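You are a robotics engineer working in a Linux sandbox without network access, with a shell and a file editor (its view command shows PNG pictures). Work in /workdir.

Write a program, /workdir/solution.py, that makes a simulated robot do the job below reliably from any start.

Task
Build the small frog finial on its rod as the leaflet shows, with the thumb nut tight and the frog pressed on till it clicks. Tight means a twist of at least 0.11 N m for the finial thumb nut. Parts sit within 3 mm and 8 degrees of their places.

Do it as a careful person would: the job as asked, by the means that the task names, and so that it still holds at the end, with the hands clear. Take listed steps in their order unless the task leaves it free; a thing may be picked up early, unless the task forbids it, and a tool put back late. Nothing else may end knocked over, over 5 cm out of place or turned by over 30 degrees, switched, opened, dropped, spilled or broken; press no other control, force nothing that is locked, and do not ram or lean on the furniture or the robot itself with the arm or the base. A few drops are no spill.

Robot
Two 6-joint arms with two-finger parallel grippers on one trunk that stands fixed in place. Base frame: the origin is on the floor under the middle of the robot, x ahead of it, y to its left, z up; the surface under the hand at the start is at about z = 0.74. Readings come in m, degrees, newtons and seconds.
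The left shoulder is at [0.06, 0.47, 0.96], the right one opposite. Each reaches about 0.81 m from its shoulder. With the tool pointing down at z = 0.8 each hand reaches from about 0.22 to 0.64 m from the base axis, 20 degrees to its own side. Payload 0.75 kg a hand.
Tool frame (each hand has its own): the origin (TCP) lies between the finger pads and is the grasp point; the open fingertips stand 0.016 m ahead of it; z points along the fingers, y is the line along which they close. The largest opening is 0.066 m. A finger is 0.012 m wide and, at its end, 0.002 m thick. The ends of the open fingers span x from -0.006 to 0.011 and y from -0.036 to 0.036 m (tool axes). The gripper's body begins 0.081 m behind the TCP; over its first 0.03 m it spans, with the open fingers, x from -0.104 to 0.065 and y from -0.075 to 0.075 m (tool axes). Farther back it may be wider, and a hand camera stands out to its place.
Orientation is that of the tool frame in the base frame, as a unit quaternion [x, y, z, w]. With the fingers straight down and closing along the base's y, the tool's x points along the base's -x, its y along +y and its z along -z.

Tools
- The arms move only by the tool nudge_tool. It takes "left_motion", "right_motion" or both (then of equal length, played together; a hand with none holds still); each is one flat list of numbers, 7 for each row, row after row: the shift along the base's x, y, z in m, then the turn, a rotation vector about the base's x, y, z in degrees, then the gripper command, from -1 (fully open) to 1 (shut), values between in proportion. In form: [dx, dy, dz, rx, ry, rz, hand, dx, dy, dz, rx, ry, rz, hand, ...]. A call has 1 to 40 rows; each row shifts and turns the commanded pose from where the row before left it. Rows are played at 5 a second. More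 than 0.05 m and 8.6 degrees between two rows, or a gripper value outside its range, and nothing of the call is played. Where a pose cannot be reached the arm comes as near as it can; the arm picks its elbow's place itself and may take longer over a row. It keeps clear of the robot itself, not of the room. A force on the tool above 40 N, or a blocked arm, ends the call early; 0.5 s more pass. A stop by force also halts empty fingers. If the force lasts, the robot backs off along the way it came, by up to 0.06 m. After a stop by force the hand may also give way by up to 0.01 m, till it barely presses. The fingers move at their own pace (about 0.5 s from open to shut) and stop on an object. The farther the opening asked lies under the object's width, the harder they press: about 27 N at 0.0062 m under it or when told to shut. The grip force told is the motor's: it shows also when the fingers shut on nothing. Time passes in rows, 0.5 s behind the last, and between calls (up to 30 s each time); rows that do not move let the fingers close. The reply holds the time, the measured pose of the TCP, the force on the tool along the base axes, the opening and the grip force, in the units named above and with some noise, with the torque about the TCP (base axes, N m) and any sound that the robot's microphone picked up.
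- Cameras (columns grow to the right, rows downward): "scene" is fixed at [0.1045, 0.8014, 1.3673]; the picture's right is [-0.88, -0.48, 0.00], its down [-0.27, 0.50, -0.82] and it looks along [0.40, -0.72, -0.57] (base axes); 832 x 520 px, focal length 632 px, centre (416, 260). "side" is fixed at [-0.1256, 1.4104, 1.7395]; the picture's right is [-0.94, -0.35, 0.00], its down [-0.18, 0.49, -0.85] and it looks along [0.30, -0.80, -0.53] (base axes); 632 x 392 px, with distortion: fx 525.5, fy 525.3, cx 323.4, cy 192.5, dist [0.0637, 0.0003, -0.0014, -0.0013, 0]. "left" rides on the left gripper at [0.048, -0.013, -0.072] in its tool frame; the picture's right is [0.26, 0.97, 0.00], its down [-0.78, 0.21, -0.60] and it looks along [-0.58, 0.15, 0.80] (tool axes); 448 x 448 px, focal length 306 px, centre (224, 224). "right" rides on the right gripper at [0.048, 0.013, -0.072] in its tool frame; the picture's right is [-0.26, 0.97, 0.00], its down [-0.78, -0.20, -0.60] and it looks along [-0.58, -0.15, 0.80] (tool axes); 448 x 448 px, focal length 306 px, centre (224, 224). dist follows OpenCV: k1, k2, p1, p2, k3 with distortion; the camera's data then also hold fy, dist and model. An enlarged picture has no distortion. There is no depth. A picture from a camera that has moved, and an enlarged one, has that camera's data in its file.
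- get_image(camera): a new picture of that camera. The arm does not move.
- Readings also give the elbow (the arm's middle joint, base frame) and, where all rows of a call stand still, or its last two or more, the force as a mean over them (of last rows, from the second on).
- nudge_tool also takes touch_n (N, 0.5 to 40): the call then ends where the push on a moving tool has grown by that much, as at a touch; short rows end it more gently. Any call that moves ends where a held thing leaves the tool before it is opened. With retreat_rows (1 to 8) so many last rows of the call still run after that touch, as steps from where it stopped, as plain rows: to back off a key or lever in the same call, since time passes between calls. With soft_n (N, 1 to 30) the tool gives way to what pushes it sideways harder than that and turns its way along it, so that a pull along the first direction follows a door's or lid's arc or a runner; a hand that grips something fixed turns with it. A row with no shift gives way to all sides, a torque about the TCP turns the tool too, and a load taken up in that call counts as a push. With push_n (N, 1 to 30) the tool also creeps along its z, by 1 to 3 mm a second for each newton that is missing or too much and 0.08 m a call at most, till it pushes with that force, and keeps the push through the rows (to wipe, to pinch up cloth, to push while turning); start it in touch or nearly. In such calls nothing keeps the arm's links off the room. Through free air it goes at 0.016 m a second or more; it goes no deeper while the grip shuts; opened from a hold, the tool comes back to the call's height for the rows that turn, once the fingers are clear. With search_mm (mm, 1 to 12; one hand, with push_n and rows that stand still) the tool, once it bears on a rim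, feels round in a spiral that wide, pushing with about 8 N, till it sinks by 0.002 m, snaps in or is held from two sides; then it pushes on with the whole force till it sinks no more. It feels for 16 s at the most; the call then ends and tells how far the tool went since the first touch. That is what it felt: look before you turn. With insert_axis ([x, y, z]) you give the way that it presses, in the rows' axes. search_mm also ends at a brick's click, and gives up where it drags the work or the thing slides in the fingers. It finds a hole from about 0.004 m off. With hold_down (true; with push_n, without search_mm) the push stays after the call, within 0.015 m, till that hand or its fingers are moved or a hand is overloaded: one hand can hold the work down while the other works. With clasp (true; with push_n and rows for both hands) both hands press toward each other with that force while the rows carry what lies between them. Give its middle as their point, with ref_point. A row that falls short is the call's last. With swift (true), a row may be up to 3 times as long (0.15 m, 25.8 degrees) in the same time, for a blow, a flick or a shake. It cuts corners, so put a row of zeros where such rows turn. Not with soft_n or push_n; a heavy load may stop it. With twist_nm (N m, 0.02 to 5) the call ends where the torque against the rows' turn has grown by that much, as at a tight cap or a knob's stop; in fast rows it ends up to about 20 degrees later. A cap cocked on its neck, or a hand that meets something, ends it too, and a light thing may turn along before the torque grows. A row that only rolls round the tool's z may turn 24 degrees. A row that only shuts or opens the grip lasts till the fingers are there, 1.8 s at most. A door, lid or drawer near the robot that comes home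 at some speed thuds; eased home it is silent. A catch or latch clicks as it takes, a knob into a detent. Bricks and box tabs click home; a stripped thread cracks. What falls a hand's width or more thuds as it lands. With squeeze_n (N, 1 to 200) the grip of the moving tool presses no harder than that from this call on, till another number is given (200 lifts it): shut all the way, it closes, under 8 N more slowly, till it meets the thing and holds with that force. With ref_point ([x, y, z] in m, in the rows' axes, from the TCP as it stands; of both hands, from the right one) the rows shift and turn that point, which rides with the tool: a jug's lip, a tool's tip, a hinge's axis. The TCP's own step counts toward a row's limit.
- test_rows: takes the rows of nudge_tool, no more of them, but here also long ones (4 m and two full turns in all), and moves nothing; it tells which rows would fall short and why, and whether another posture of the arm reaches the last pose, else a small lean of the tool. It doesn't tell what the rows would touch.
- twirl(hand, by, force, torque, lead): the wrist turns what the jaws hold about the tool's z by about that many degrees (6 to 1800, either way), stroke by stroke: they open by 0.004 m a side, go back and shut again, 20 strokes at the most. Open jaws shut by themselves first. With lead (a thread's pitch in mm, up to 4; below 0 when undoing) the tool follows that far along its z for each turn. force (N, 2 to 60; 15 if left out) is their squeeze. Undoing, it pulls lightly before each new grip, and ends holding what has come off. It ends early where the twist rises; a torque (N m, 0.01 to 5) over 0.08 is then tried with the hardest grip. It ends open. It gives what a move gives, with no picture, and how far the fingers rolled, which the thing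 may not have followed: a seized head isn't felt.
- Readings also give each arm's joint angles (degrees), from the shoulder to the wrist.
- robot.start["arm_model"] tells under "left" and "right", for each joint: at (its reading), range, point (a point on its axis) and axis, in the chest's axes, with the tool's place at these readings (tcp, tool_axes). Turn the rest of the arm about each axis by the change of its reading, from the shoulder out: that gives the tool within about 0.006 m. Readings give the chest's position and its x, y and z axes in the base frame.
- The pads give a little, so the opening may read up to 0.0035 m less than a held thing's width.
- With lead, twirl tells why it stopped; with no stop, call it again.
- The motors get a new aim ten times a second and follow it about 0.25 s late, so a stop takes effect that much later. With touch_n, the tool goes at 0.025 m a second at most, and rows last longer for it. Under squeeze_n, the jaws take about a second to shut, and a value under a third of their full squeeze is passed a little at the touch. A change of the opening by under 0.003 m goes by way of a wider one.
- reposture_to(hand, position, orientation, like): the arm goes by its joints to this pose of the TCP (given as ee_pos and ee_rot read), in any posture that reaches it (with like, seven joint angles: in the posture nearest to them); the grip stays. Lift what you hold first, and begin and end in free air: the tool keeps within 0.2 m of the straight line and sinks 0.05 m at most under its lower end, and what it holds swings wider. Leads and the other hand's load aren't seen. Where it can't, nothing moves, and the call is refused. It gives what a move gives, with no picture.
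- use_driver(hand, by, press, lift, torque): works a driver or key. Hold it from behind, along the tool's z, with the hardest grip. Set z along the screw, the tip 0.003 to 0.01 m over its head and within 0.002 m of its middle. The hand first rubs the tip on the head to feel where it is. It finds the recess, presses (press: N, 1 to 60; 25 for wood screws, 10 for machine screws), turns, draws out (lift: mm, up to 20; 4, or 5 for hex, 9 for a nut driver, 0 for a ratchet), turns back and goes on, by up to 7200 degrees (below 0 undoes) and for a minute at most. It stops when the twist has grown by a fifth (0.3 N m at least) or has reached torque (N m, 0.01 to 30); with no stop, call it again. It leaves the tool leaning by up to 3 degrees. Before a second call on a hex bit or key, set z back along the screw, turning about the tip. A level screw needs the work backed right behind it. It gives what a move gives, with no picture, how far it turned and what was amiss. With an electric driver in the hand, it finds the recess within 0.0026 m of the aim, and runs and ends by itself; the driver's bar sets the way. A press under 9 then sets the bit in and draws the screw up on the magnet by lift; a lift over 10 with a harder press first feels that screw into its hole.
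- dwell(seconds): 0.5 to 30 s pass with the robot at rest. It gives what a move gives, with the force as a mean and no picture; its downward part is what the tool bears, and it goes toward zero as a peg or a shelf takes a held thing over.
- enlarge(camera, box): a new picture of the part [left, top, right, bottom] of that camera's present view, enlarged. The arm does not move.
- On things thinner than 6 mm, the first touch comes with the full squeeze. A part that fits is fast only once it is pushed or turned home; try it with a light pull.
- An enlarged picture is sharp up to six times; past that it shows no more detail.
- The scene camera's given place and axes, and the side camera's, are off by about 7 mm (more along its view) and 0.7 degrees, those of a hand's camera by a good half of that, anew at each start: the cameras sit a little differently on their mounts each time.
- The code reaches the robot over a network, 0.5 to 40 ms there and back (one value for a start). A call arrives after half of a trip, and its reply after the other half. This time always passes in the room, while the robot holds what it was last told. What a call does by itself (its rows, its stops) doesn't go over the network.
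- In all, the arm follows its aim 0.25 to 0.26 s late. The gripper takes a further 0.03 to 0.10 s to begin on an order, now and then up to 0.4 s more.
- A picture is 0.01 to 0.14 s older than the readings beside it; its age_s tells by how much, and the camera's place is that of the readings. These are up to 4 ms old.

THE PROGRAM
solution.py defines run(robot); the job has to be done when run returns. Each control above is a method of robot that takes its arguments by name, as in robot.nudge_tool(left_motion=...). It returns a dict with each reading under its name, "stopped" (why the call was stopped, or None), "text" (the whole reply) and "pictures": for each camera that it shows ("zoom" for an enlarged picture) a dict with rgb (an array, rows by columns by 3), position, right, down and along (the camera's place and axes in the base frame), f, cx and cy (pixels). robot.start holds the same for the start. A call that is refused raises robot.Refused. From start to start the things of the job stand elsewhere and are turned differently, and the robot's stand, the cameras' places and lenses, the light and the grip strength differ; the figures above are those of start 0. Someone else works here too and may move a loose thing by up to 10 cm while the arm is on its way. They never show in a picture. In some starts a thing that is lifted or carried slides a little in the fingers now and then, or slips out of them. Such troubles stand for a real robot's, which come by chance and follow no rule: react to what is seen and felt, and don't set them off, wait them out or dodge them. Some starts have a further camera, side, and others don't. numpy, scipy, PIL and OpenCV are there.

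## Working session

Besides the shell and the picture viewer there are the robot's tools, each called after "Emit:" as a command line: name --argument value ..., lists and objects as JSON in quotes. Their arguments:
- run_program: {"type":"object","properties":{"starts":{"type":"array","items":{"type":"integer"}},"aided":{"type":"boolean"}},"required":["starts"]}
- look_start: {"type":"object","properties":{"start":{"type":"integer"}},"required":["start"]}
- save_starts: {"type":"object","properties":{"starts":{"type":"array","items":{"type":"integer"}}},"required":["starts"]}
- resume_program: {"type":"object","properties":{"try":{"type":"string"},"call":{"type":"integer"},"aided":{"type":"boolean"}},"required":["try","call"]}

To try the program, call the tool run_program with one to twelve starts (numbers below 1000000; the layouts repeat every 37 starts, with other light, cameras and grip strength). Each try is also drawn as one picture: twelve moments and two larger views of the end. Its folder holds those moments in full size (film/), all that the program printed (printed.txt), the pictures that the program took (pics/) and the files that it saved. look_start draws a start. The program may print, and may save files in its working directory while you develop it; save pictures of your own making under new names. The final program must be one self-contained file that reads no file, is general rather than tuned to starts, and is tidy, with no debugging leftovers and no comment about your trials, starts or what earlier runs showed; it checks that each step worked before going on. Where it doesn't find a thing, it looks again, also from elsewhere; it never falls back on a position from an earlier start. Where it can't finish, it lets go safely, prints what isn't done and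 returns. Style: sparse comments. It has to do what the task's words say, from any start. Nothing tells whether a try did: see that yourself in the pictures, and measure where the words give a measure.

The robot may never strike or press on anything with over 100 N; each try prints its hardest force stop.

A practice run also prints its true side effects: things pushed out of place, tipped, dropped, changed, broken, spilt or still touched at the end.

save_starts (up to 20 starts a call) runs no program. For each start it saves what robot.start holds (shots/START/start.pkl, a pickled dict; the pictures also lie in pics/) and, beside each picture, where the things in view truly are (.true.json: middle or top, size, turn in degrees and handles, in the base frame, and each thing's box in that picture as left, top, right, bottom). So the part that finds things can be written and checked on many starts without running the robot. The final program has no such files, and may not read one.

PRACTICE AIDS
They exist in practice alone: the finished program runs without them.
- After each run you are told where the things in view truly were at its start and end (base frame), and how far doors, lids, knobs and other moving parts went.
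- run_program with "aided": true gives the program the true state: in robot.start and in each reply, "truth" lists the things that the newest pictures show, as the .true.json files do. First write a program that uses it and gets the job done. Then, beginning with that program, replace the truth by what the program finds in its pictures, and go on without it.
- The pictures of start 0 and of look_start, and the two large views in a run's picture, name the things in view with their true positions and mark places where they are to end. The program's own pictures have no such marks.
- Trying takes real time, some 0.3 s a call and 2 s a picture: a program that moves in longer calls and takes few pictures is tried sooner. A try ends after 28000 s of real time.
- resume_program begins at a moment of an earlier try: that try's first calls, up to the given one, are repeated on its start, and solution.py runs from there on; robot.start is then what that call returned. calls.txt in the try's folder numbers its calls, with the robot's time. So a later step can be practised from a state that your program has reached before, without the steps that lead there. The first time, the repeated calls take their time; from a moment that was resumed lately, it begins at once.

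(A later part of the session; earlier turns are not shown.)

```bash
cd /workdir && cat src/j_job.py
```

```text
ORDER = [PLINTH, SPOOL, BEAD, CUP, BALL, COLLAR, NUT, PAD, FROG]
SEAT = dict(zip(ORDER, BOARD_Z + 0.02 + np.cumsum([0] + [part.height for part in ORDER[:-1]])))
ROD_TOP = BOARD_Z + FOOT.height
LEAD = 0.00125 / (2 * np.pi)
TIGHT = 0.22  # twice the twist asked, since the reading holds the joints' friction too
GRIP_LEVEL = {SPOOL: 0.027, CUP: 0.011, BALL: 0.025, FROG: 0.0106}
PAD_POINT = np.array([0.003, 0.0, 0.0095])
NUT_POINT = np.array([0.0, 0.0, 0.012])
TILTS = np.radians(np.arange(0, 46, 2.5))
PUTTING_SPOTS = np.array(list(itertools.product(np.arange(-0.135, 0.14, 0.045), np.arange(-0.3, 0.31, 0.05), [BOARD_Z])))
# Places to look from with the left hand (x, y, heading, tilt); the right hand's are their mirror images.
STATIONS = [[(-0.16, 0.1, 0.0, 0.0), (-0.16, 0.33, 0.0, 0.0), (-0.05, 0.2, 1.2, 0.0),
             (-0.02, 0.26, 0.3, -0.2), (-0.04, 0.1, -0.4, 0.0), (-0.08, 0.26, -1.3, 0.3)],
            [(-0.12, 0.0, -0.9, 0.1), (-0.12, 0.2, 0.0, 0.3), (-0.14, 0.3, 1.0, 0.0),
             (0.04, 0.36, 0.0, 0.2), (0.05, 0.2, -0.5, 0.3), (0.02, 0.05, -0.8, 0.3)]]


def grip_on(part, place, heading, tilt):
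    """The tool's pose with its pads on the part's widest band and its fingertips just off the board."""
    axes = tool_axes(heading, tilt)
    level = max(GRIP_LEVEL.get(part, 0), 0.001 + 0.0051 * (np.cos(tilt) + abs(np.sin(tilt))))
    return pose(apply(place, [-0.0009 * (part is FROG), 0, level]) - axes @ PAD_POINT, axes)


def grip_cost(arm, T, gap, posts, limit=np.inf):
    """Cost of reaching down to T; infinite where it cannot be done, or not below that limit."""
    cost = strain(arm, T)
    if cost < limit:
        cost += strain(arm, raised(T, 0.065))
    free = room(arm, T, gap, posts) if cost < limit else 0
    return np.inf if free < 0.006 else cost + 3 * max(1 - free / 0.025, 0) ** 2


def opening(part):
    return min(2 * part.radius + 0.016, OPEN)


def cheapest(options):
    return min(options, key=lambda option: option[0])


class Job:
    """Keeps the places of the things on the board, the parts on the rod, and the load: arm, part, pose in the tool."""

    def __init__(self, robot):
        self.rig = Rig(robot)
        self.arms = list(self.rig.arms.values())
        self.places, self.built, self.to_do = {}, [], list(ORDER)
        self.load, self.picked_from, self.left_at = None, None, np.eye(4)

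    def on_rod(self, z, yaw=0.0):
        return pose([*self.places[FOOT][:2, 3], z], about(2, yaw))

    def posts(self, but=None):
        if FOOT not in self.places:
            return np.array([(0, 0, 1, ROD_TOP)])
        axis = self.places[FOOT][:2, 3]
        posts = [(*axis, FOOT.radius, SEAT[PLINTH]), (*axis, 0.004, ROD_TOP)]
        posts += [(*axis, part.radius, SEAT[part] + part.height) for part in self.built]
        return np.array(posts + [post(part, T) for part, T in self.places.items() if part not in (FOOT, but)])

    def go(self, arm, goal):
        carried = apply(self.load[2], self.load[1].cloud[::5]) if self.holds(arm) else None
        for T in route(arm, goal, self.posts(), carried):
            stop = arm.glide(T)
            if stop:
                raise Trouble(f"the {arm.name} arm was stopped on its way ({stop})")

    def holds(self, arm):
        return self.load is not None and self.load[0] is arm

    def park(self, arm):
        point = arm.shoulder() + [0.27, -0.03 * arm.side, 0.1]
        if norm(arm.tool()[:3, 3] - point) > 0.04:
            self.go(arm, pose(point, tool_axes(arm.heading(point))))

    def travel(self, arm, goal):
        for other in self.arms:
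            if other is not arm:
                self.park(other)
        self.go(arm, goal)

    def survey(self, arm, stations):
        views = []
        for x, y, heading, tilt in stations:
            self.travel(arm, overhead(arm, pose([x, y * arm.side, 1.01], tool_axes(heading * arm.side, tilt)), 0))
            views.append(arm.look())
        return views

    def get_bearings(self, arm):
        """Tie the arm to the board and its camera to its fingers; returns the views taken."""
        views = []
        for stations in STATIONS:
            for half in (stations[:3], stations[3:]):
                views += self.survey(arm, half)
                centre_board(arm, views)
            if arm.fixes >= 4 and calibrate_fingers(arm, views):
                return views
        raise Trouble(f"the {arm.name} hand does not make out the board and its own fingers")

    def take_stock(self, views, parts):
        """Update the places of the foot and of those parts, as far as the views show them."""
        found = {}
        for part in [FOOT] + parts:
            place = find_part(BASE if part is FOOT else part, views, found)
            if place is not None:
                found[part] = self.places[part] = place
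            if part is FOOT and FOOT in self.places:
                for view in views:
                    view.covers = self.stack_shadows(view)

    def stack_shadows(self, view):
        return [shadow(part, self.on_rod(SEAT[part]), view) for part in self.built]

    def look_at(self, arm, point, distance, side=0.0):
        """A view with that point just beyond the fingertips in the picture."""
        sight = arm.eye[:3, 3] + distance * unit(TIP - arm.eye[:3, 3])
        options = []
        for tilt, swing in itertools.product(np.arange(0, 1.2, 0.1), np.arange(-1.4, 1.5, 0.35)):
            axes = tool_axes(arm.heading(point) + swing, tilt)
            T = pose(point - axes @ sight, axes)
            tight = max(1 - room(arm, T, OPEN, self.posts()) / 0.035, 0)
            awry = 0.5 * abs(tilt - 0.2) + (abs(side) + 0.2) * abs(swing - side)
            options.append((strain(arm, T) + 30 * tight + awry, T))
        self.travel(arm, cheapest(options)[1])
        return arm.look()

    def covered(self, views):
        """The views, with everything whose place is known masked out."""
        for view in views:
            view.covers = self.stack_shadows(view) + [shadow(BASE if part is FOOT else part, T, view)
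                                                      for part, T in self.places.items()]
        return views

    def seek(self, part, views):
        """Place the part, whichever way up it lies, by close looks at the spots where the views show its colour."""
        self.places.pop(part, None)
        for spot in likely_spots(part, self.covered(views), self.places):
            arm = min(self.arms, key=lambda arm: norm(arm.shoulder() - spot))
            close = [self.look_at(arm, spot + 0.01 * UP, 0.19, side) for side in (1.4, 0, -1.4)]
            place = any_pose(part, spot, self.covered(close))
            if place is not None:
                self.places[part] = place
                break

    def refit(self, part, view, level, span):
        """Update the place of the part, which rests at that level, from a close view."""
        T = raised(self.places[part], level - self.places[part][2, 3])
        spans = [span, span, 0 if view.fixed else 0.002]
        T, share = fit_shape(part, T, [view], spans + [0, 0, 0.2 * (part is FROG)], spans)
        if share < (0.42 if upright(T) else 0.3):
            raise Trouble(f"the {part.name} is not seen where it was")
        self.places[part] = T

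    def free_arms(self):
        """The arms that hold nothing, the one whose hand is nearest to the rod first."""
        return sorted((arm for arm in self.arms if not self.holds(arm)),
                      key=lambda arm: norm((arm.tool() - self.on_rod(ROD_TOP))[:3, 3]))

    def see_foot(self, arm):
        view = self.look_at(arm, self.on_rod(BOARD_Z + 0.06)[:3, 3], 0.28)
        view.covers = self.stack_shadows(view)
        self.refit(FOOT, view, BOARD_Z, 0.008)
        view.covers = []
        return view

    def lowest(self, part, tilt):
        """How far down the rod the part can be carried before the rod's tip nears the palm."""
        grip = grip_on(part, np.eye(4), 0, tilt)
        return max(SEAT[part], ROD_TOP - apply(grip, PAD_POINT)[2] - (0.074 + PAD_POINT[2]) / np.cos(tilt))

    def threading(self, part, arm, tilt):
        """Cost and heading of the best way to bring the part over the rod with that tilt."""
        ahead = arm.heading(self.on_rod(0)[:3, 3])
        return min((sum(strain(arm, grip_on(part, self.on_rod(z), heading, tilt))
                        for z in (ROD_TOP + 0.026, self.lowest(part, tilt))), heading)
                   for heading in ahead + np.radians([0, -20, 20, -40, 40]))

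    def gripping(self, part, place, arm, tilt, headings):
        """Cost and heading of the best grip on the upright part with that tilt."""
        best, posts = (np.inf, 0.0), self.posts(part)
        for heading in headings:
            best = min(best, (grip_cost(arm, grip_on(part, place, heading, tilt), opening(part), posts, best[0]), heading))
        return best

    def headings(self, place, arm, across_knees):
        if across_knees:
            return yaw_of(place) + np.array([0, np.pi])
        return arm.heading(place[:3, 3]) + np.radians(np.arange(-165, 166, 15))

    def rod_costs(self, part):
        """The arms and tilts with which the part can go onto the rod, the cheapest first."""
        options = [(3 * tilt + 10 * max(tilt - 0.6, 0) + self.threading(part, arm, tilt)[0], arm, tilt)
                   for arm, tilt in itertools.product(self.arms, TILTS)]
        options = sorted((option for option in options if option[0] < np.inf), key=lambda option: option[0])
        if not options:
            raise Trouble("the rod is out of reach")
        return options

    def plan(self, part, place, rod_costs):
        """Cost, arm, tilt and heading of the best grip from which the part can go straight onto the rod."""
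        best = np.inf, None, 0.0, 0.0
        for cost, arm, tilt in rod_costs:
            if cost < best[0]:
                more, heading = self.gripping(part, place, arm, tilt, self.headings(place, arm, part is FROG))
                best = cheapest([best, (cost + more, arm, tilt, heading)])
        return best

    def plan_relay(self, part, rod_costs):
        """Cost of the grip that it leads to, grip, and new place for moving the part to a handier spot."""
        here, posts, grips = self.places[part], self.posts(part), []
        for arm, tilt, across_knees in itertools.product(self.arms, TILTS, {False, part is FROG}):
            cost, heading = self.gripping(part, here, arm, tilt, self.headings(here, arm, across_knees))
            grips.append((cost + 3 * tilt - 1.5 * across_knees, arm, tilt, heading))
        cost, arm, tilt, heading = cheapest(grips)
        if cost == np.inf:
            raise Trouble(f"the {part.name} is out of reach")
        spots = []
        for spot, swing in itertools.product(PUTTING_SPOTS, (0, -0.6, 0.6)):
            if apart(spot[None], posts) > part.radius + 0.02:
                ahead = arm.heading(spot) + swing
                place = pose(spot, about(2, yaw_of(here) + ahead - heading))
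                cost = self.gripping(part, place, arm, tilt, [ahead])[0]
                spots.append((cost + 5 * abs(norm(place[:2, 3] - rod_costs[0][1].shoulder()[:2]) - 0.42), cost, place))
        spots = sorted(spots, key=lambda spot: spot[0])[:24]
        _, place = cheapest([(np.inf, None)] + [(0.5 * cost + min(self.plan(part, place, rod_costs)[0], 20 + rank), place)
                                                for rank, cost, place in spots])
        if place is None:
            raise Trouble(f"no spot is free for the {part.name}")
        return self.plan(part, place, rod_costs)[0], (arm, grip_on(part, here, heading, tilt)), place

    def plan_righting(self, part):
        """Arm and grip with the jaws' line level and square to the fallen part's axis, and the tilt that rights it."""
        here, posts, best = self.places[part], self.posts(part), (np.inf,)
        axis, lean = here[:3, 2], lean_of(here)
        band = apply(here, part.middle if part is FROG else GRIP_LEVEL.get(part, part.height / 2) * UP)
        headings = np.arctan2(axis[1], axis[0]) + (ANGLES[::4] if lean > 3 else ANGLES[::36])
        for arm, heading, tilt in itertools.product(self.arms, headings, np.r_[TILTS, -TILTS]):
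            axes = tool_axes(heading, tilt)
            T = pose(band - axes @ PAD_POINT, axes)
            tips = np.vstack([finger_corners(opening(part), side, 0) for side in (1, -1)])
            T = raised(T, max(0.001 - headroom(apply(T, tips)), 0))
            way = -np.sign(tilt + 1e-6) if lean > 3 else np.sign(axis @ about(2, heading)[:, 0])
            cost = abs(tilt) + 4 * abs(tilt + way * lean) + 2 * (tilt + way * lean < -1)
            cost += grip_cost(arm, T, opening(part), posts, best[0] - cost)
            best = cheapest([best, (cost, arm, T, tilt + way * lean)])
        if best[0] == np.inf:
            raise Trouble(f"the fallen {part.name} cannot be gripped")
        return best[1:]

    def plan_release(self, part, arm, held, upright_tilt):
        """Where to let the held part go, as near upright as the hand can lean, so that it settles onto its base."""
        posts, best = self.posts(part), (np.inf, None)
        spots = [(apart(spot[None], posts) - part.radius, spot) for spot in PUTTING_SPOTS]
        for tilt in np.clip(upright_tilt, -1.4, 1.4) - np.sign(upright_tilt) * np.arange(0, 0.7, 0.05):
            T = pose([0, 0, 0], tool_axes(0, tilt))
            low, palm = apply(T @ held, part.cloud)[:, 2].min(), apply(T, PALM)[:, 2].min()
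            drop = max(low - palm + 0.012, 0)
            lean = abs(upright_tilt - tilt)
            for (clear, spot), heading in itertools.product(spots, ANGLES[::6]):
                cost = 4 * lean + 30 * max(lean - 1.2, 0) + 70 * drop + 40 * max(0.03 + 0.03 * lean - clear, 0)
                if clear > 0.015 and cost < best[0]:
                    T = pose(spot + (drop - low) * UP, tool_axes(heading, tilt))
                    cost += 4 * abs(spot[0]) + grip_cost(arm, T, opening(part), posts, best[0] - cost)
                    best = cheapest([best, (cost, T @ held)])
        if best[1] is None:
            raise Trouble(f"no spot is free for the {part.name}")
        return best[1]

    def turn_up(self, part):
        arm, grip, upright_tilt = self.plan_righting(part)
        place = self.plan_release(part, arm, inv(grip) @ self.places[part], upright_tilt)
        self.pick(part, arm, grip)
        self.put_down(place)
        self.withdraw(arm)
        self.seek(part, [self.look_at(arm, apply(place, part.middle), 0.26)])

    def pick(self, part, arm, T):
        on_part, level = inv(self.places[part]) @ T, self.places[part][2, 3]

        def grip():
            return self.places[part] @ on_part

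        self.travel(arm, raised(grip(), 0.065))
        self.refit(part, arm.look(), level, 0.008)
        arm.aim_gap(opening(part))
        above = post(part, self.places[part])[3] + 0.006 - apply(grip(), TIP)[2]
        arm.glide(raised(grip(), above), 0.06)
        self.refit(part, arm.look(), level, 0.004)
        arm.settle(raised(grip(), above), PAD_POINT, across=0.0012, along=0.004, tries=3)
        arm.glide(raised(grip(), 0.004), 0.03)
        if arm.settle(grip(), PAD_POINT, across=0.0015, along=0.0012, tries=3)[2] > 0.005:
            raise Trouble(f"the fingers do not get down beside the {part.name}")
        lifted = raised(grip(), 0.065)
        arm.set_gap(0, squeeze_n=200)
        held = inv(arm.tool()) @ self.places[part]
        held[1, 3] = 0
        self.load, self.picked_from = (arm, part, held), self.places.pop(part)
        arm.glide(lifted, 0.08)
        if arm.value("finger_gap") < 0.01:
            raise Trouble(f"the {part.name} is not in the hand")

    def put_down(self, place):
        arm, part, held = self.load
        T = place @ inv(held)
        self.travel(arm, raised(T, 0.065))
        arm.look()
        arm.glide(raised(T, 0.008), 0.05)
        arm.settle(raised(T, 0.004), held[:3, 3], across=0.003, along=0.0015, tries=2)
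        arm.glide(raised(T, -0.001), 0.02, 0)
        self.let_go(post(part, place)[3] + 0.025)
        self.places[part] = place

    def let_go(self, height):
        arm, part, held = self.load
        self.load, self.left_at = None, arm.tool() @ held
        arm.set_gap(opening(part))
        arm.glide(raised(arm.tool(), max(height - apply(arm.tool(), TIP)[2], 0.01)), 0.08)
        arm.aim_gap(OPEN)

    def fetch(self, part):
        """Take the part in a grip that suits the rod, by way of a handier spot if need be; returns the tilt."""
        rod_costs = self.rod_costs(part)
        for _ in range(4):
            cost, arm, tilt, heading = self.plan(part, self.places[part], rod_costs)
            if cost > rod_costs[0][0] + 1.5:
                after, how, place = self.plan_relay(part, rod_costs)
                if cost == np.inf or after < cost - 1.5:
                    self.pick(part, *how)
                    self.put_down(place)
                    continue
            self.pick(part, arm, grip_on(part, self.places[part], heading, tilt))
            self.in_hand(arm.look())
            return tilt
        raise Trouble(f"no good grip was found on the {part.name}")

    def in_hand(self, view):
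        """Update the held part's pose in the tool."""
        arm, part, held = self.load
        tool = view.T @ inv(arm.eye)
        T, share = fit_shape(part, tool @ held, [view], [0.003] * 3 + [0.03] * 3, [0.005] * 3)
        if share < (0.3 if part is FROG else 0.45) or view.gap < 0.01:
            raise Trouble(f"the {part.name} is not seen in the hand as it was gripped")
        view.covers.append(shadow(part, T, view))
        self.load = arm, part, inv(tool) @ T

    def held_at(self):
        return self.load[0].tool() @ self.load[2]

    def over_rod(self, axes, z):
        """The tool's pose near those axes that has the held part upright on the rod's axis at height z."""
        held = self.load[2]
        axes = turn(np.cross(axes @ held[:3, 2], UP)) @ axes
        return pose(self.on_rod(z)[:3, 3] - axes @ held[:3, 3], axes)

    def check_rod(self, view):
        """Whatever shows of the finial past the held part has to be where it was."""
        for part in self.built[::-1] + [FOOT]:
            T = self.on_rod(SEAT.get(part, BOARD_Z))
            T, share = fit_shape(part, T, [view], [0.001, 0.001, 0, 0, 0, 0], [0.003, 0.003, 0])
            if share > 0.42:
                return
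            view.covers.append(shadow(part, T, view))
        raise Trouble("the foot is not seen where it was")

    def hover(self, axes):
        """Centre the held part just over the rod's tip."""
        arm = self.load[0]
        for _ in range(4):
            arm.glide(self.over_rod(axes, ROD_TOP + 0.006), 0.03)
            arm.settle(self.over_rod(axes, ROD_TOP + 0.005), self.load[2][:3, 3], along=0.003, tries=4)
            self.in_hand(arm.look())
            if norm((self.held_at() - self.on_rod(ROD_TOP))[:2, 3]) < 0.001:
                break

    def thread(self, tilt):
        """Bring the held part onto the rod's tip; returns the tool's axes there."""
        arm, part, _ = self.load
        axes = tool_axes(self.threading(part, arm, tilt)[1], tilt)
        self.travel(arm, self.over_rod(axes, ROD_TOP + 0.022))
        for _ in range(4):
            view = arm.look()
            self.in_hand(view)
            self.check_rod(view)
            self.hover(axes)
            for depth in (0.007, 0.013):
                arm.glide(self.over_rod(axes, ROD_TOP - depth), 0.02, 0)
                if self.held_at()[2, 3] < ROD_TOP - 0.0045:
                    return axes
            arm.glide(self.over_rod(axes, ROD_TOP + 0.02), 0.04)
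        raise Trouble(f"the {part.name} does not go onto the rod")

    def slide_down(self, axes, tilt):
        arm, part, _ = self.load
        end = SEAT[NUT] + 0.007 if part is NUT else self.lowest(part, tilt) + 0.001
        for z in [z for z in ROD_TOP - np.array([0.022, 0.04, 0.065]) if z > end + 0.004] + [end]:
            arm.glide(self.over_rod(axes, z), 0.03, 0)

    def press(self, axes):
        """Aim the held frog ever deeper, which the soft joints turn into a growing push, until it has clicked."""
        for depth in np.arange(0.015, 0.06, 0.004):
            self.load[0].glide(self.over_rod(axes, ROD_TOP - depth), 0.02, 0)
            if self.rig.clicks:
                return self.load[0].glide(self.over_rod(axes, SEAT[FROG] - 0.002), 0.03, 0)
        raise Trouble("the frog does not click")

    def put_on(self, part):
        for _ in range(3):
            if part in self.places and not upright(self.places[part]):
                self.turn_up(part)
        if part not in self.places or not upright(self.places[part]):
            raise Trouble(f"the {part.name} does not stand upright")
        tilt = self.fetch(part)
        self.rig.clicks = 0
        axes = self.thread(tilt)
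        if part is FROG:
            self.press(axes)
        else:
            self.slide_down(axes, tilt)
        self.let_go(max(ROD_TOP, SEAT[part] + part.height) + 0.015)

    def seen_on_rod(self, part):
        """The part's pose on the rod, or None where neither hand sees it there."""
        for arm in self.free_arms():
            view = self.see_foot(arm)
            T = self.on_rod(SEAT[part] + 0.006 * (part is NUT), yaw_of(self.left_at))
            T, share = fit_shape(part, T, [view], [0.0005, 0.0005, 0.008, 0, 0, 0.1 * (part is FROG)], [0, 0, 0.008])
            if share > 0.4:
                return T
        return None

    def rise_on_rod(self, part):
        T = self.seen_on_rod(part)
        if T is None:
            raise Trouble(f"the {part.name} is not seen on the rod")
        return T[2, 3] - SEAT[part]

    def nut_grip(self, arm, tilt, rise, roll=0.0, swing=0.0, point=NUT_POINT):
        middle = self.on_rod(SEAT[NUT] + rise + 0.0056 + 0.0035 * np.sin(tilt))[:3, 3]
        axes = tool_axes(arm.heading(middle) + swing, tilt, roll)
        return pose(middle - axes @ point, axes)

    def see_nut(self, arm, rise):
        arm.play([], 2)
        T = self.on_rod(SEAT[NUT] + rise)
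        T, share = fit_shape(NUT, T, [arm.look()], [0.001, 0.001, 0.0005, 0, 0, 0], [0.004, 0.004, 0.001])
        if share < 0.35:
            raise Trouble("the thumb nut is not seen between the fingers")
        self.places[FOOT][:2, 3] = T[:2, 3]
        return T[2, 3] - SEAT[NUT]

    def run_down(self, arm, tilt, rise):
        """Spin the nut nearly home by rolling the wrist, in strokes as short as the hand's tilt demands."""
        sweep = np.arcsin(0.174 / max(np.sin(tilt), 0.2))
        self.travel(arm, raised(self.nut_grip(arm, tilt, rise, -sweep), 0.035))
        arm.set_gap(0.036)
        arm.glide(raised(self.nut_grip(arm, tilt, rise, -sweep), 0.01), 0.04)
        for stroke in range(int(35 / sweep)):
            if stroke % int(1.2 / sweep) == 0:
                rise = self.see_nut(arm, rise)
            if rise - 2 * sweep * LEAD < 0.0006:
                return
            arm.settle(self.nut_grip(arm, tilt, rise, -sweep), NUT_POINT, across=0.001, along=0.0016, tries=5)
            arm.set_gap(0, squeeze_n=12)
            arm.roll(2 * sweep, 0.35)
            twist = arm.twist()
            arm.set_gap(0.036)
            arm.roll(-2 * sweep, 0.4)
            rise -= 2 * sweep * LEAD
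            if twist > 0.11 and rise < 0.002:
                return
        raise Trouble("the thumb nut does not run down its thread")

    def tighten(self, arm, tilt):
        """Turn on about the rod, in small steps with the full grip, until the twist is well over the one asked."""
        point, twists = NUT_POINT + [0.003, 0, 0], [0.0] * 6
        for _ in range(30):
            arm.glide(self.nut_grip(arm, tilt, 0.0005, 0, 0.27, point), 0.03)
            self.see_nut(arm, 0.0005)
            arm.settle(self.nut_grip(arm, tilt, 0, 0, 0.27, point), point, across=0.0008, along=0.0013)
            arm.set_gap(0, squeeze_n=200)
            gripped = apply(arm.tool(), point)
            for _ in range(6):
                arm.swing(-0.09, point)
                twists.append(arm.twist() / np.cos(tilt))
                if np.mean(twists[-2:]) > TIGHT or np.mean(twists[-6:]) > 0.75 * TIGHT:
                    return arm.set_gap(0.036)
                if norm((apply(arm.tool(), point) - gripped)[:2]) > 0.003:
                    break
            arm.set_gap(0.036)
        raise Trouble("the thumb nut does not get tight")

    def screw(self, rise):
        _, arm, tilt = cheapest((3 * tilt + strain(arm, self.nut_grip(arm, tilt, rise)), arm, tilt)
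                                for arm, tilt in itertools.product(self.arms, TILTS))
        self.run_down(arm, tilt, rise)
        self.tighten(arm, tilt)
        arm.glide(raised(arm.tool(), 0.045), 0.06)
        arm.aim_gap(OPEN)

    def seat(self, part):
        self.built = ORDER[:ORDER.index(part) + 1]
        if part is NUT:
            self.screw(self.rise_on_rod(NUT))
        rise = self.rise_on_rod(part)
        if rise > 0.0025:
            raise Trouble(f"the {part.name} stands {rise * 1000:.0f} mm above its seat")

    def withdraw(self, arm):
        """Lift the hand clear of everything; it keeps only a load that it still has."""
        arm.play([], 3)
        if self.holds(arm) and arm.value("finger_gap") < 0.01:
            self.load = None
        if not self.holds(arm):
            arm.set_gap(arm.value("finger_gap") + 0.012)
        if arm.tool()[2, 3] < 0.98:
            arm.glide(overhead(arm, arm.tool(), arm.tool()[2, 3] + 0.05), 0.05)
            self.park(arm)
        if not self.holds(arm):
            arm.aim_gap(OPEN)

    def recover(self, part, stations):
        """Get clear, look the board over anew, set down what is still held, and find the part again."""
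        for arm in self.arms:
            self.withdraw(arm)
        self.built = ORDER[:ORDER.index(part)]
        self.places.pop(part, None)
        views = [view for arm in self.free_arms() for view in self.survey(arm, stations)]
        self.take_stock(views, self.to_do[1:] if self.load else self.to_do)
        if self.load:
            arm = self.load[0]
            self.put_down(self.picked_from)
            self.withdraw(arm)
            views = [self.look_at(arm, self.picked_from[:3, 3], 0.26)]
        on_rod = None if part in self.places else self.seen_on_rod(part)
        if on_rod is None:
            self.seek(part, views)
            self.see_foot(self.free_arms()[0])
        elif part is FROG and not self.rig.clicks:
            self.places[part] = on_rod

    def mount(self, part):
        for attempt in range(9):
            try:
                if attempt:
                    self.recover(part, STATIONS[(attempt - 1) % 2])
                if part in self.places:
                    self.put_on(part)
                return self.seat(part)
            except Trouble as trouble:
                print(f"Attempt {attempt + 1} with the {part.name}: {trouble}.")
        raise Trouble(f"the {part.name} could not be fitted")

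    def set_out(self):
        for arm in self.arms:
            arm.locate(arm.view(self.rig.robot.start["pictures"][arm.name]))
        views = [view for arm in self.arms for view in self.get_bearings(arm)]
        for stations in STATIONS[::-1] * 2:
            self.take_stock(views, ORDER)
            for part in ORDER:
                if FOOT in self.places and part not in self.places:
                    self.seek(part, views)
            missing = [part.name for part in [FOOT] + ORDER if part not in self.places]
            if not missing:
                return self.see_foot(min(self.arms, key=lambda arm: norm(arm.shoulder() - self.on_rod(0)[:3, 3])))
            views = [view for arm in self.arms for view in self.survey(arm, stations)]
        raise Trouble("not found: " + ", ".join(missing))

    def build(self):
        self.set_out()
        while self.to_do:
            self.mount(self.to_do[0])
            self.to_do.pop(0)

    def leave(self):
        for arm in self.arms:
            self.withdraw(arm)
        if self.load:
            self.put_down(self.picked_from)
        for arm in self.arms:
            self.park(arm)


def run(robot):
    job = Job(robot)
    for stage in (job.build, job.leave):
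        try:
            stage()
        except Trouble as trouble:
            print(f"Gave up: {trouble}.")
    if job.to_do:
        print("Not done: " + ", ".join(part.name for part in job.to_do) + ".")
    else:
        print("The finial is built, with the thumb nut tight and the frog clicked on.")
```

```bash
cd /workdir && cat src/a_cam.py src/b_grid.py src/c_kin.py src/d_arm.py
```

```text
import itertools

import cv2
import numpy as np
from numpy.linalg import inv, norm
from scipy.optimize import least_squares, minimize
from scipy.spatial.transform import Rotation

UP = np.array([0.0, 0.0, 1.0])
TABLE_Z, BOARD_Z = 0.74, 0.749
BOARD_HALF = np.array([0.175, 0.35])
CELL = 0.05
GRID_PHASE = np.array([0.0, 0.025])


def turn(vector):
    return cv2.Rodrigues(np.asarray(vector, float))[0]


def turn_of(matrix):
    return Rotation.from_matrix(matrix).as_rotvec()


def unit(v):
    return v / (norm(v, axis=-1, keepdims=True) + 1e-12)


def pose(position, rotation=np.eye(3)):
    T = np.eye(4)
    T[:3, :3], T[:3, 3] = rotation, position
    return T


def apply(T, points):
    return np.asarray(points) @ T[:3, :3].T + T[:3, 3]


def moved(T, x):
    return pose(T[:3, 3] + x[:3], turn(x[3:]) @ T[:3, :3])


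def raised(T, height):
    return pose(T[:3, 3] + height * UP, T[:3, :3])


def difference(A, B):
    return np.r_[A[:3, 3] - B[:3, 3], turn_of(A[:3, :3] @ B[:3, :3].T)]


def yaw_of(T):
    return np.arctan2(T[1, 0], T[0, 0])


def lean_of(T):
    return np.arccos(np.clip(T[2, 2], -1, 1))


def upright(T):
    return lean_of(T) < 0.1


def wrap(x, period):
    return (x + period / 2) % period - period / 2


def sample(image, uv):
    uv = np.asarray(uv, np.float32) - 0.5
    flat = uv.reshape(-1, 2)
    wide = np.resize(flat, (len(flat) // 1000 + 1, 1000, 2))
    out = cv2.remap(image, wide, None, cv2.INTER_LINEAR, borderMode=cv2.BORDER_REPLICATE)
    return out.reshape(-1, *image.shape[2:])[:len(flat)].reshape(uv.shape[:-1] + image.shape[2:])


class View:
    """A picture with its camera; T is the camera's pose, read at first and later corrected."""

    def __init__(self, picture):
        self.rgb = np.asarray(picture["rgb"], np.float32)
        self.logs = np.log(self.rgb + 8)
        self.soft = cv2.GaussianBlur(self.logs, (0, 0), 1.0) @ CONTRAST
        self.f = float(picture["f"])
        self.c = np.array([picture["cx"], picture["cy"]], float)
        u, _, vt = np.linalg.svd(np.array([picture[k] for k in ("right", "down", "along")], float).T)
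        self.read = pose(picture["position"], u @ vt)
        self.T = self.read.copy()
        self.size = np.array(self.rgb.shape[1::-1])
        self.covers = []

    def project(self, points, T=None):
        T = self.T if T is None else T
        p = (np.asarray(points) - T[:3, 3]) @ T[:3, :3]
        return self.c + self.f * p[..., :2] / np.maximum(p[..., 2:], 1e-4)

    def rays(self, uv, T=None):
        T = self.T if T is None else T
        xy = (np.asarray(uv, float) - self.c) / self.f
        return np.concatenate([xy, np.ones_like(xy[..., :1])], -1) @ T[:3, :3].T

    def on_level(self, uv, z, T=None):
        T = self.T if T is None else T
        d = self.rays(uv, T)
        return T[:3, 3] + d * (z - T[2, 3]) / np.minimum(d[..., 2:], -1e-3)

    def inside(self, uv, margin=0):
        return np.all((uv > margin) & (uv < self.size - margin), -1)


def tint(logs):
    return logs - logs.mean(-1, keepdims=True)


def board_colour(view):
    """Log colour of the board's grey in this picture, or None where too little of it shows."""
    uv = np.mgrid[2:view.size[0]:4, 2:view.size[1]:4].reshape(2, -1).T
    p = view.on_level(uv, BOARD_Z)
    logs = sample(view.logs, uv[np.all(np.abs(p[:, :2]) < BOARD_HALF - 0.02, 1)])
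    logs = logs[(logs.mean(1) > np.log(55)) & (np.ptp(logs, axis=1) < 0.55)]
    if len(logs) < 150:
        return None
    t = tint(logs[::len(logs) // 500 + 1])
    crowd = (norm(t[:, None] - t, axis=2) < 0.04).sum(1) * np.where(t[:, 0] - t[:, 2] > 0.2, 0.1, 1)
    return np.median(logs[norm(tint(logs) - t[crowd.argmax()], axis=1) < 0.06], 0)


def ridge_points(view, margin):
    """Points and directions of thin bright lines on an even grey ground."""
    grey = cv2.GaussianBlur(view.logs.mean(2), (0, 0), 1.1)
    gy, gx = np.gradient(grey)
    gxy, gxx = np.gradient(gx)
    gyy = np.gradient(gy, axis=0)
    bend = (gxx + gyy) / 2 - np.hypot((gxx - gyy) / 2, gxy)
    angle = 0.5 * np.arctan2(-2 * gxy, gyy - gxx)
    nx, ny = np.cos(angle), np.sin(angle)
    shift = (gx * nx + gy * ny) / np.maximum(-bend, 1e-6)
    v, u = np.nonzero((bend < -0.003) & (np.abs(shift) < 0.55))
    n = np.c_[nx[v, u], ny[v, u]]
    uv = np.c_[u, v] + 0.5 + shift[v, u, None] * n
    soft = cv2.GaussianBlur(view.logs, (0, 0), 1.0)
    a, b, a2, b2 = (sample(soft, uv + k * n) for k in (3.5, -3.5, 6, -6))
    side = (a + b) / 2
    rise = sample(soft, uv).mean(1) - side.mean(1)
    uneven = np.max([np.abs(p - q).mean(1) for p, q in ((a, b), (a, a2), (b, b2))], 0)
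    good = ((rise > 0.012) & (rise < 0.3) & (uneven < 0.02 + 0.5 * rise) & (side.mean(1) > np.log(45))
            & (norm(tint(side - view.grey), axis=1) < 0.13) & view.inside(uv, 4)
            & np.all(np.abs(view.on_level(uv, BOARD_Z)[:, :2]) < BOARD_HALF + margin, 1))
    return uv[good], n[good] @ [[0, 1], [-1, 0]]


def grid_lines(view, uv, along, T, slack):
    """For each ridge point, the board axis across its line, or -1."""
    p = view.on_level(uv, BOARD_Z, T)
    d = unit(view.on_level(uv + along, BOARD_Z, T) - p)
    near = norm(p - T[:3, 3], axis=1) < 3.6 * (T[2, 3] - BOARD_Z)
    return np.where(near & (np.abs(d[:, :2]).min(1) < slack), np.abs(d[:, :2]).argmin(1), -1)


def search_grid(view, uv, along, span):
    """The camera pose near view.T under which the ridge points repeat best with the grid's pitch."""
    axis = grid_lines(view, uv, along, view.T, 0.3)
    sets = [view.rays(uv[axis == k]) for k in (0, 1)]
    sets = [s[::len(s) // 300 + 1] for s in sets]
    if min(map(len, sets)) < 15:
        return None
    steps = np.radians(np.arange(-span, span + 0.1, 1.5))
    turns = np.array([turn(w) for w in itertools.product(steps, repeat=3)]).astype(np.float32)
    heights = (view.T[2, 3] - BOARD_Z + np.arange(-3, 3.1, 0.75) * (0.002 + span / 1500)).astype(np.float32)
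    waves = []
    for k, rays in enumerate(sets):
        rays = rays.T.astype(np.float32)
        slope = turns[:, k] @ rays / np.maximum(-turns[:, 2] @ rays, 0.05)
        phase = slope[:, None] * (heights[:, None] * np.float32(2 * np.pi / CELL))
        waves.append(np.cos(phase).mean(2) + 1j * np.sin(phase).mean(2))
    i, j = np.unravel_index(np.argmax(np.abs(waves[0]) + np.abs(waves[1])), waves[0].shape)
    T = pose(view.T[:3, 3], turns[i] @ view.T[:3, :3])
    T[2, 3] = BOARD_Z + heights[j]
    for k in (0, 1):
        T[k, 3] += wrap(GRID_PHASE[k] - np.angle(waves[k][i, j]) * CELL / (2 * np.pi) - T[k, 3], CELL)
    return T


def fit_grid(view, span):
    """The camera's pose over the board's printed grid, with its 6 x 6 information; None if unclear."""
    uv, along = ridge_points(view, 0.15 if span > 3 else 0.0)
    T = search_grid(view, uv, along, span) if len(uv) > 60 else None
    if T is None:
        return None
    prior = np.diag(1 / np.r_[[0.01] * 3, [0.05] * 3] ** 2)
    for scale in (5, 4, 3, 2, 1.5, 1, 0.7, 0.6, 0.5, 0.5):
        axis = grid_lines(view, uv, along, T, 0.25)
        q, k = uv[axis >= 0], axis[axis >= 0]
        row = np.arange(len(q))
        if len(q) < 40:
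            return None

        def across(points, camera):
            return view.on_level(points, BOARD_Z, camera)[row, k] - GRID_PHASE[k]

        x = across(q, T)
        pixel = np.hypot(across(q + [1, 0], T) - x, across(q + [0, 1], T) - x) + 1e-9
        r = wrap(x, CELL) / pixel
        J = np.array([(across(q, moved(T, e)) - x) / 1e-5 / pixel for e in np.eye(6) * 1e-5]).T
        w = np.clip(1 - (r / (2.5 * scale)) ** 2, 0, 1) ** 2
        info = J.T @ (J * w[:, None])
        T = moved(T, -np.linalg.solve(info + prior, J.T @ (w * r)))
    lines = [np.unique(np.round(x[(w > 0.5) & (k == a)] / CELL), return_counts=True)[1] for a in (0, 1)]
    counts = [int((n >= 15).sum()) for n in lines]
    if min(counts) < 2 or sum(counts) < 5 or w.mean() < 0.55:
        return None
    return T, info


SIDE = {"left": 1, "right": -1}
UPPER, KINK, FORE, HAND = 0.3059, np.arctan(0.2), 0.3, 0.2
LIMITS = np.radians([[-170, -98, 28, -170, 14, -168], [170, 66, 172, 170, 121, 168]])


def about(axis, angle):
    return turn(np.eye(3)[axis] * angle)


def tool_axes(heading, tilt=0.0, roll=0.0):
    """Fingers down, then leant forward by tilt towards heading, and rolled about themselves."""
    return about(2, heading) @ about(1, np.pi - tilt) @ about(2, roll)


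class Kinematics:
    """Joints: waist, shoulder, elbow, forearm roll, wrist pitch, wrist roll."""

    def __init__(self, shoulder):
        self.shoulder = np.asarray(shoulder, float)

    def forward(self, q):
        waist = about(2, q[0])
        fore = waist @ about(1, q[1] + q[2])
        R = fore @ about(2, q[3]) @ about(1, q[4]) @ about(2, q[5])
        elbow = self.shoulder + UPPER * (waist @ about(1, q[1] + KINK))[:, 2]
        return pose(elbow + FORE * fore[:, 2] + HAND * R[:, 2], R)

    def joints(self, T):
        d = T[:3, 3] - HAND * T[:3, 2] - self.shoulder
        span = norm(d)
        bend = np.arccos(np.clip((span ** 2 - UPPER ** 2 - FORE ** 2) / (2 * UPPER * FORE), -1, 1))
        upper = np.arctan2(np.hypot(*d[:2]), d[2]) - np.arctan2(FORE * np.sin(bend), UPPER + FORE * np.cos(bend))
        waist = np.arctan2(d[1], d[0])
        W = (about(2, waist) @ about(1, upper + bend)).T @ T[:3, :3]
        wrist = np.arctan2(W[1, 2], W[0, 2]), np.arccos(np.clip(W[2, 2], -1, 1)), np.arctan2(W[2, 1], -W[2, 0])
        return np.array([waist, upper - KINK, bend + KINK, *wrist])


PLAY = np.radians([0.1, 1.1, 0.15, 0.08, 0.1, 0.1])
STILL = np.radians([0.02, 0.1, 0.04, 0.15, 0.08, 0.5])
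OPEN = 0.066


class Trouble(Exception):
    pass


class Arm:
    """One arm. Poses are true ones in the board's frame; a filter fed by the grid maps readings to them."""

    def __init__(self, rig, name):
        self.rig, self.name, self.side = rig, name, SIDE[name]
        start = rig.robot.start
        self.kin = Kinematics(np.add(start["chest position"], start["arm_model"][name]["point"][1]))
        self.command = self.reading()
        self.grip = -1.0
        self.mount = inv(self.reading()) @ View(start["pictures"][name]).read
        self.eye = self.mount.copy()
        self.origin = np.array([0.46, 0.0, 0.0])
        self.errors = np.zeros(18)
        spread = [0.03, 0.03, 0.005, 0.004, 0.004, 0.03] + [0.012] * 3 + [0.04] * 3 + [0.004] * 3 + [0.008] * 3
        self.doubt = np.diag(np.square(spread))
        self.fixes, self.fixed_at, self.grey = 0, self.q(), None
        self.way, self.bias = np.zeros(6), np.zeros(6)

    def value(self, key):
        return self.rig.state[f"{self.name}_{key}"]

    def reading(self):
        return pose(self.value("ee_pos"), Rotation.from_quat(self.value("ee_rot")).as_matrix())

    def q(self):
        return self.kin.joints(self.reading())

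    def camera_at(self, q, errors=None):
        x = self.errors if errors is None else errors
        return (pose(x[:3], turn(x[3:6])) @ pose(-self.origin) @ self.kin.forward(q + x[6:12])
                @ pose(x[12:15], turn(x[15:])) @ self.mount)

    def tool(self, q=None):
        return self.camera_at(self.q() if q is None else q) @ inv(self.eye)

    def joints_for(self, T):
        x = self.errors
        flange = (pose(self.origin) @ inv(pose(x[:3], turn(x[3:6]))) @ T @ self.eye @ inv(self.mount)
                  @ inv(pose(x[12:15], turn(x[15:]))))
        return self.kin.joints(flange) - x[6:12]

    def shoulder(self):
        return apply(pose(self.errors[:3], turn(self.errors[3:6])), self.kin.shoulder - self.origin)

    def heading(self, point):
        d = np.asarray(point)[:2] - self.shoulder()[:2]
        return np.arctan2(d[1], d[0])

    def view(self, picture):
        view = View(picture)
        view.q = self.kin.joints(view.read @ inv(self.mount))
        view.T, view.arm, view.gap = self.camera_at(view.q), self, self.value("finger_gap")
        view.grey, view.fixed = self.grey, False
        return view

    def look(self):
        view = self.view(self.rig.robot.get_image(camera=self.name)["pictures"][self.name])
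        self.locate(view)
        return view

    def locate(self, view):
        """Correct the arm's model by the grid in this view."""
        grey = board_colour(view)
        if grey is None:
            return
        view.grey = grey
        found = fit_grid(view, 7.5 if self.fixes < 1 else 4.5 if self.fixes < 4 else 1.5)
        if found is None:
            return
        T, info = found
        travel = min(norm(view.q - self.fixed_at), 1.0) + 0.05
        doubt = self.doubt + np.diag(np.r_[np.zeros(12), [0.0004] * 3, [0.001] * 3] ** 2) * travel
        noise = 0.5 * inv(info + np.eye(6)) + np.diag(np.r_[[5e-5] * 3, [2e-4] * 3] ** 2)
        x = self.errors
        for _ in range(3):
            at = self.camera_at(view.q, x)
            H = np.array([difference(self.camera_at(view.q, x + e), at) / 1e-5 for e in np.eye(18) * 1e-5]).T
            miss = difference(T, at) + H @ (x - self.errors)
            weight = inv(H @ doubt @ H.T + noise)
            x = self.errors + doubt @ H.T @ weight @ miss
        if miss @ weight @ miss > 150:
            return
        self.errors, self.doubt = x, doubt - doubt @ H.T @ weight @ H @ doubt
        self.fixes, self.fixed_at, self.grey = self.fixes + 1, view.q, grey
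        view.T, view.fixed = self.camera_at(view.q), True

    def play(self, poses, rest=0, **options):
        """Send commanded poses (base frame) as rows; returns why they were cut short, or None."""
        poses = [self.command] + list(poses)
        poses += [poses[-1]] * rest
        for first in range(0, len(poses) - 1, 40):
            part = poses[first:first + 41]
            steps = [difference(b, a) for a, b in zip(part, part[1:])]
            rows = [float(v) for d in steps for v in (*d[:3], *np.degrees(d[3:]), self.grip)]
            reply = self.rig.call("nudge_tool", **{f"{self.name}_motion": rows}, **options)
            self.command = part[-1]
            if reply["stopped"] or "out of reach" in reply["text"]:
                self.command, self.way = self.reading(), np.zeros(6)
                self.rig.call("reposture_to", hand=self.name, position=self.value("ee_pos"),
                              orientation=self.value("ee_rot"), like=self.value("joint angles"))
                return reply["stopped"] or "out of reach"
        return None

    def path(self, start, T, speed):
        """Joint angles that take the tool straight from start to T, easing in and out."""
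        q0, q1 = self.joints_for(start), self.joints_for(T)
        n = int(max(norm(T[:3, 3] - start[:3, 3]) / (speed / 5), np.abs(q1 - q0).max() / 0.09) * 1.4) + 1
        path = [q0]
        for s in np.linspace(0, 1, n + 1)[1:]:
            s -= 0.4 * np.sin(2 * np.pi * s) / (2 * np.pi)
            axes = self.tool(q0 + s * (q1 - q0))[:3, :3]
            path.append(self.joints_for(pose(start[:3, 3] + s * (T[:3, 3] - start[:3, 3]), axes)))
        return path

    def follow(self, path, learn=1.0):
        """Go along the path with each joint's command leading by its play, and learn that share of the sag."""
        anchor, poses = path[0], [self.command]
        for q in path[1:]:
            moving = np.abs(q - anchor) > STILL
            self.way = np.where(moving, np.sign(q - anchor), self.way)
            anchor = np.where(moving, q, anchor)
            goal = self.kin.forward(np.clip(q + self.bias + self.way * PLAY, *(LIMITS + [[-0.09], [0.05]])))
            step = difference(goal, poses[-1])
            parts = int(max(norm(step[:3]) / 0.048, norm(step[3:]) / 0.145)) + 1
            poses += [moved(poses[-1], step * (k + 1) / parts) for k in range(parts)]
        stop = self.play(poses[1:], 1)
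        if not stop:
            sag = np.clip(self.kin.joints(self.command) - self.q() - self.way * PLAY, -0.06, 0.06)
            self.bias += learn * (sag - self.bias)
        return stop

    def glide(self, T, speed=0.15, learn=1.0):
        return self.follow(self.path(self.tool(), T, speed), learn)

    def solve(self, T, point, joints):
        """Joint angles that have that point of the tool where T has it, changing only those joints."""
        def miss(q):
            now = self.tool(q)
            return np.r_[apply(now, point) - apply(T, point), 0.01 * difference(now, T)[3:]]

        q, free = self.q(), np.eye(6)[joints]
        for _ in range(3):
            J = np.array([(miss(q + 1e-5 * e) - miss(q)) / 1e-5 for e in free]).T
            q = q - np.linalg.lstsq(J, miss(q), rcond=None)[0] @ free
        return q

    def edge(self, T, point):
        """Bring that point of the tool to where T has it, sparing the shoulder, whose play is the widest."""
        q = self.solve(T, point, [0, 2, 4, 5])
        if norm(difference(self.tool(q), T)[3:]) > 0.06 or q[2] < LIMITS[0, 2] - 0.06:
            return self.glide(T, 0.03)
        self.way[1] = 0
        rows = 3 + int(norm(apply(self.tool(), point) - apply(T, point)) / 0.004)
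        return self.follow(np.linspace(self.q(), q, rows), 0.6)

    def swing(self, angle, point):
        """Turn the command a little about the upright through that point of the tool."""
        pivot = apply(self.tool(), point)
        goal = pose(pivot, about(2, angle)) @ pose(-pivot) @ self.tool()
        step = self.solve(goal, point, [0, 2, 3, 4, 5]) - self.q()
        way = np.where(np.abs(step) > STILL, np.sign(step), self.way)
        step, self.way = step + (way - self.way) * PLAY, way
        return self.play([self.kin.forward(self.kin.joints(self.command) + step)])

    def settle(self, T, point, across=0.0006, along=0.001, tries=6):
        """Edge on until that point of the tool is where T has it; returns what is left."""
        for attempt in range(tries + 1):
            miss = apply(self.tool(), point) - apply(T, point)
            if attempt == tries or (norm(miss[:2]) < across and abs(miss[2]) < along):
                return miss
            self.edge(T, point)

    def set_gap(self, gap, **options):
        self.aim_gap(gap)
        return self.play([], 2, **options)

    def aim_gap(self, gap):
        self.grip = float(np.clip(1 - 2 * gap / OPEN, -1, 1))

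    def roll(self, angle, step):
        """Roll about the tool's own axis by that angle, in rows of that step; the other joints rest."""
        n = int(abs(angle) / step + 0.99)
        return self.play([self.command @ pose([0, 0, 0], about(2, angle * (k + 1) / n)) for k in range(n)])

    def twist(self):
        """The torque with which the hand turns clockwise about its axis."""
        return -float(np.dot(self.value("wrist_torque"), self.reading()[:3, 2]))


class Rig:
    def __init__(self, robot):
        self.robot, self.state, self.clicks = robot, robot.start, 0
        self.arms = {name: Arm(self, name) for name in SIDE}

    def call(self, control, **arguments):
        try:
            self.state = getattr(self.robot, control)(**arguments)
        except self.robot.Refused as refusal:
            raise Trouble(f"{control} was refused: {refusal}")
        self.clicks += "click" in self.state["text"] or "snap" in self.state["text"]
        return self.state
```

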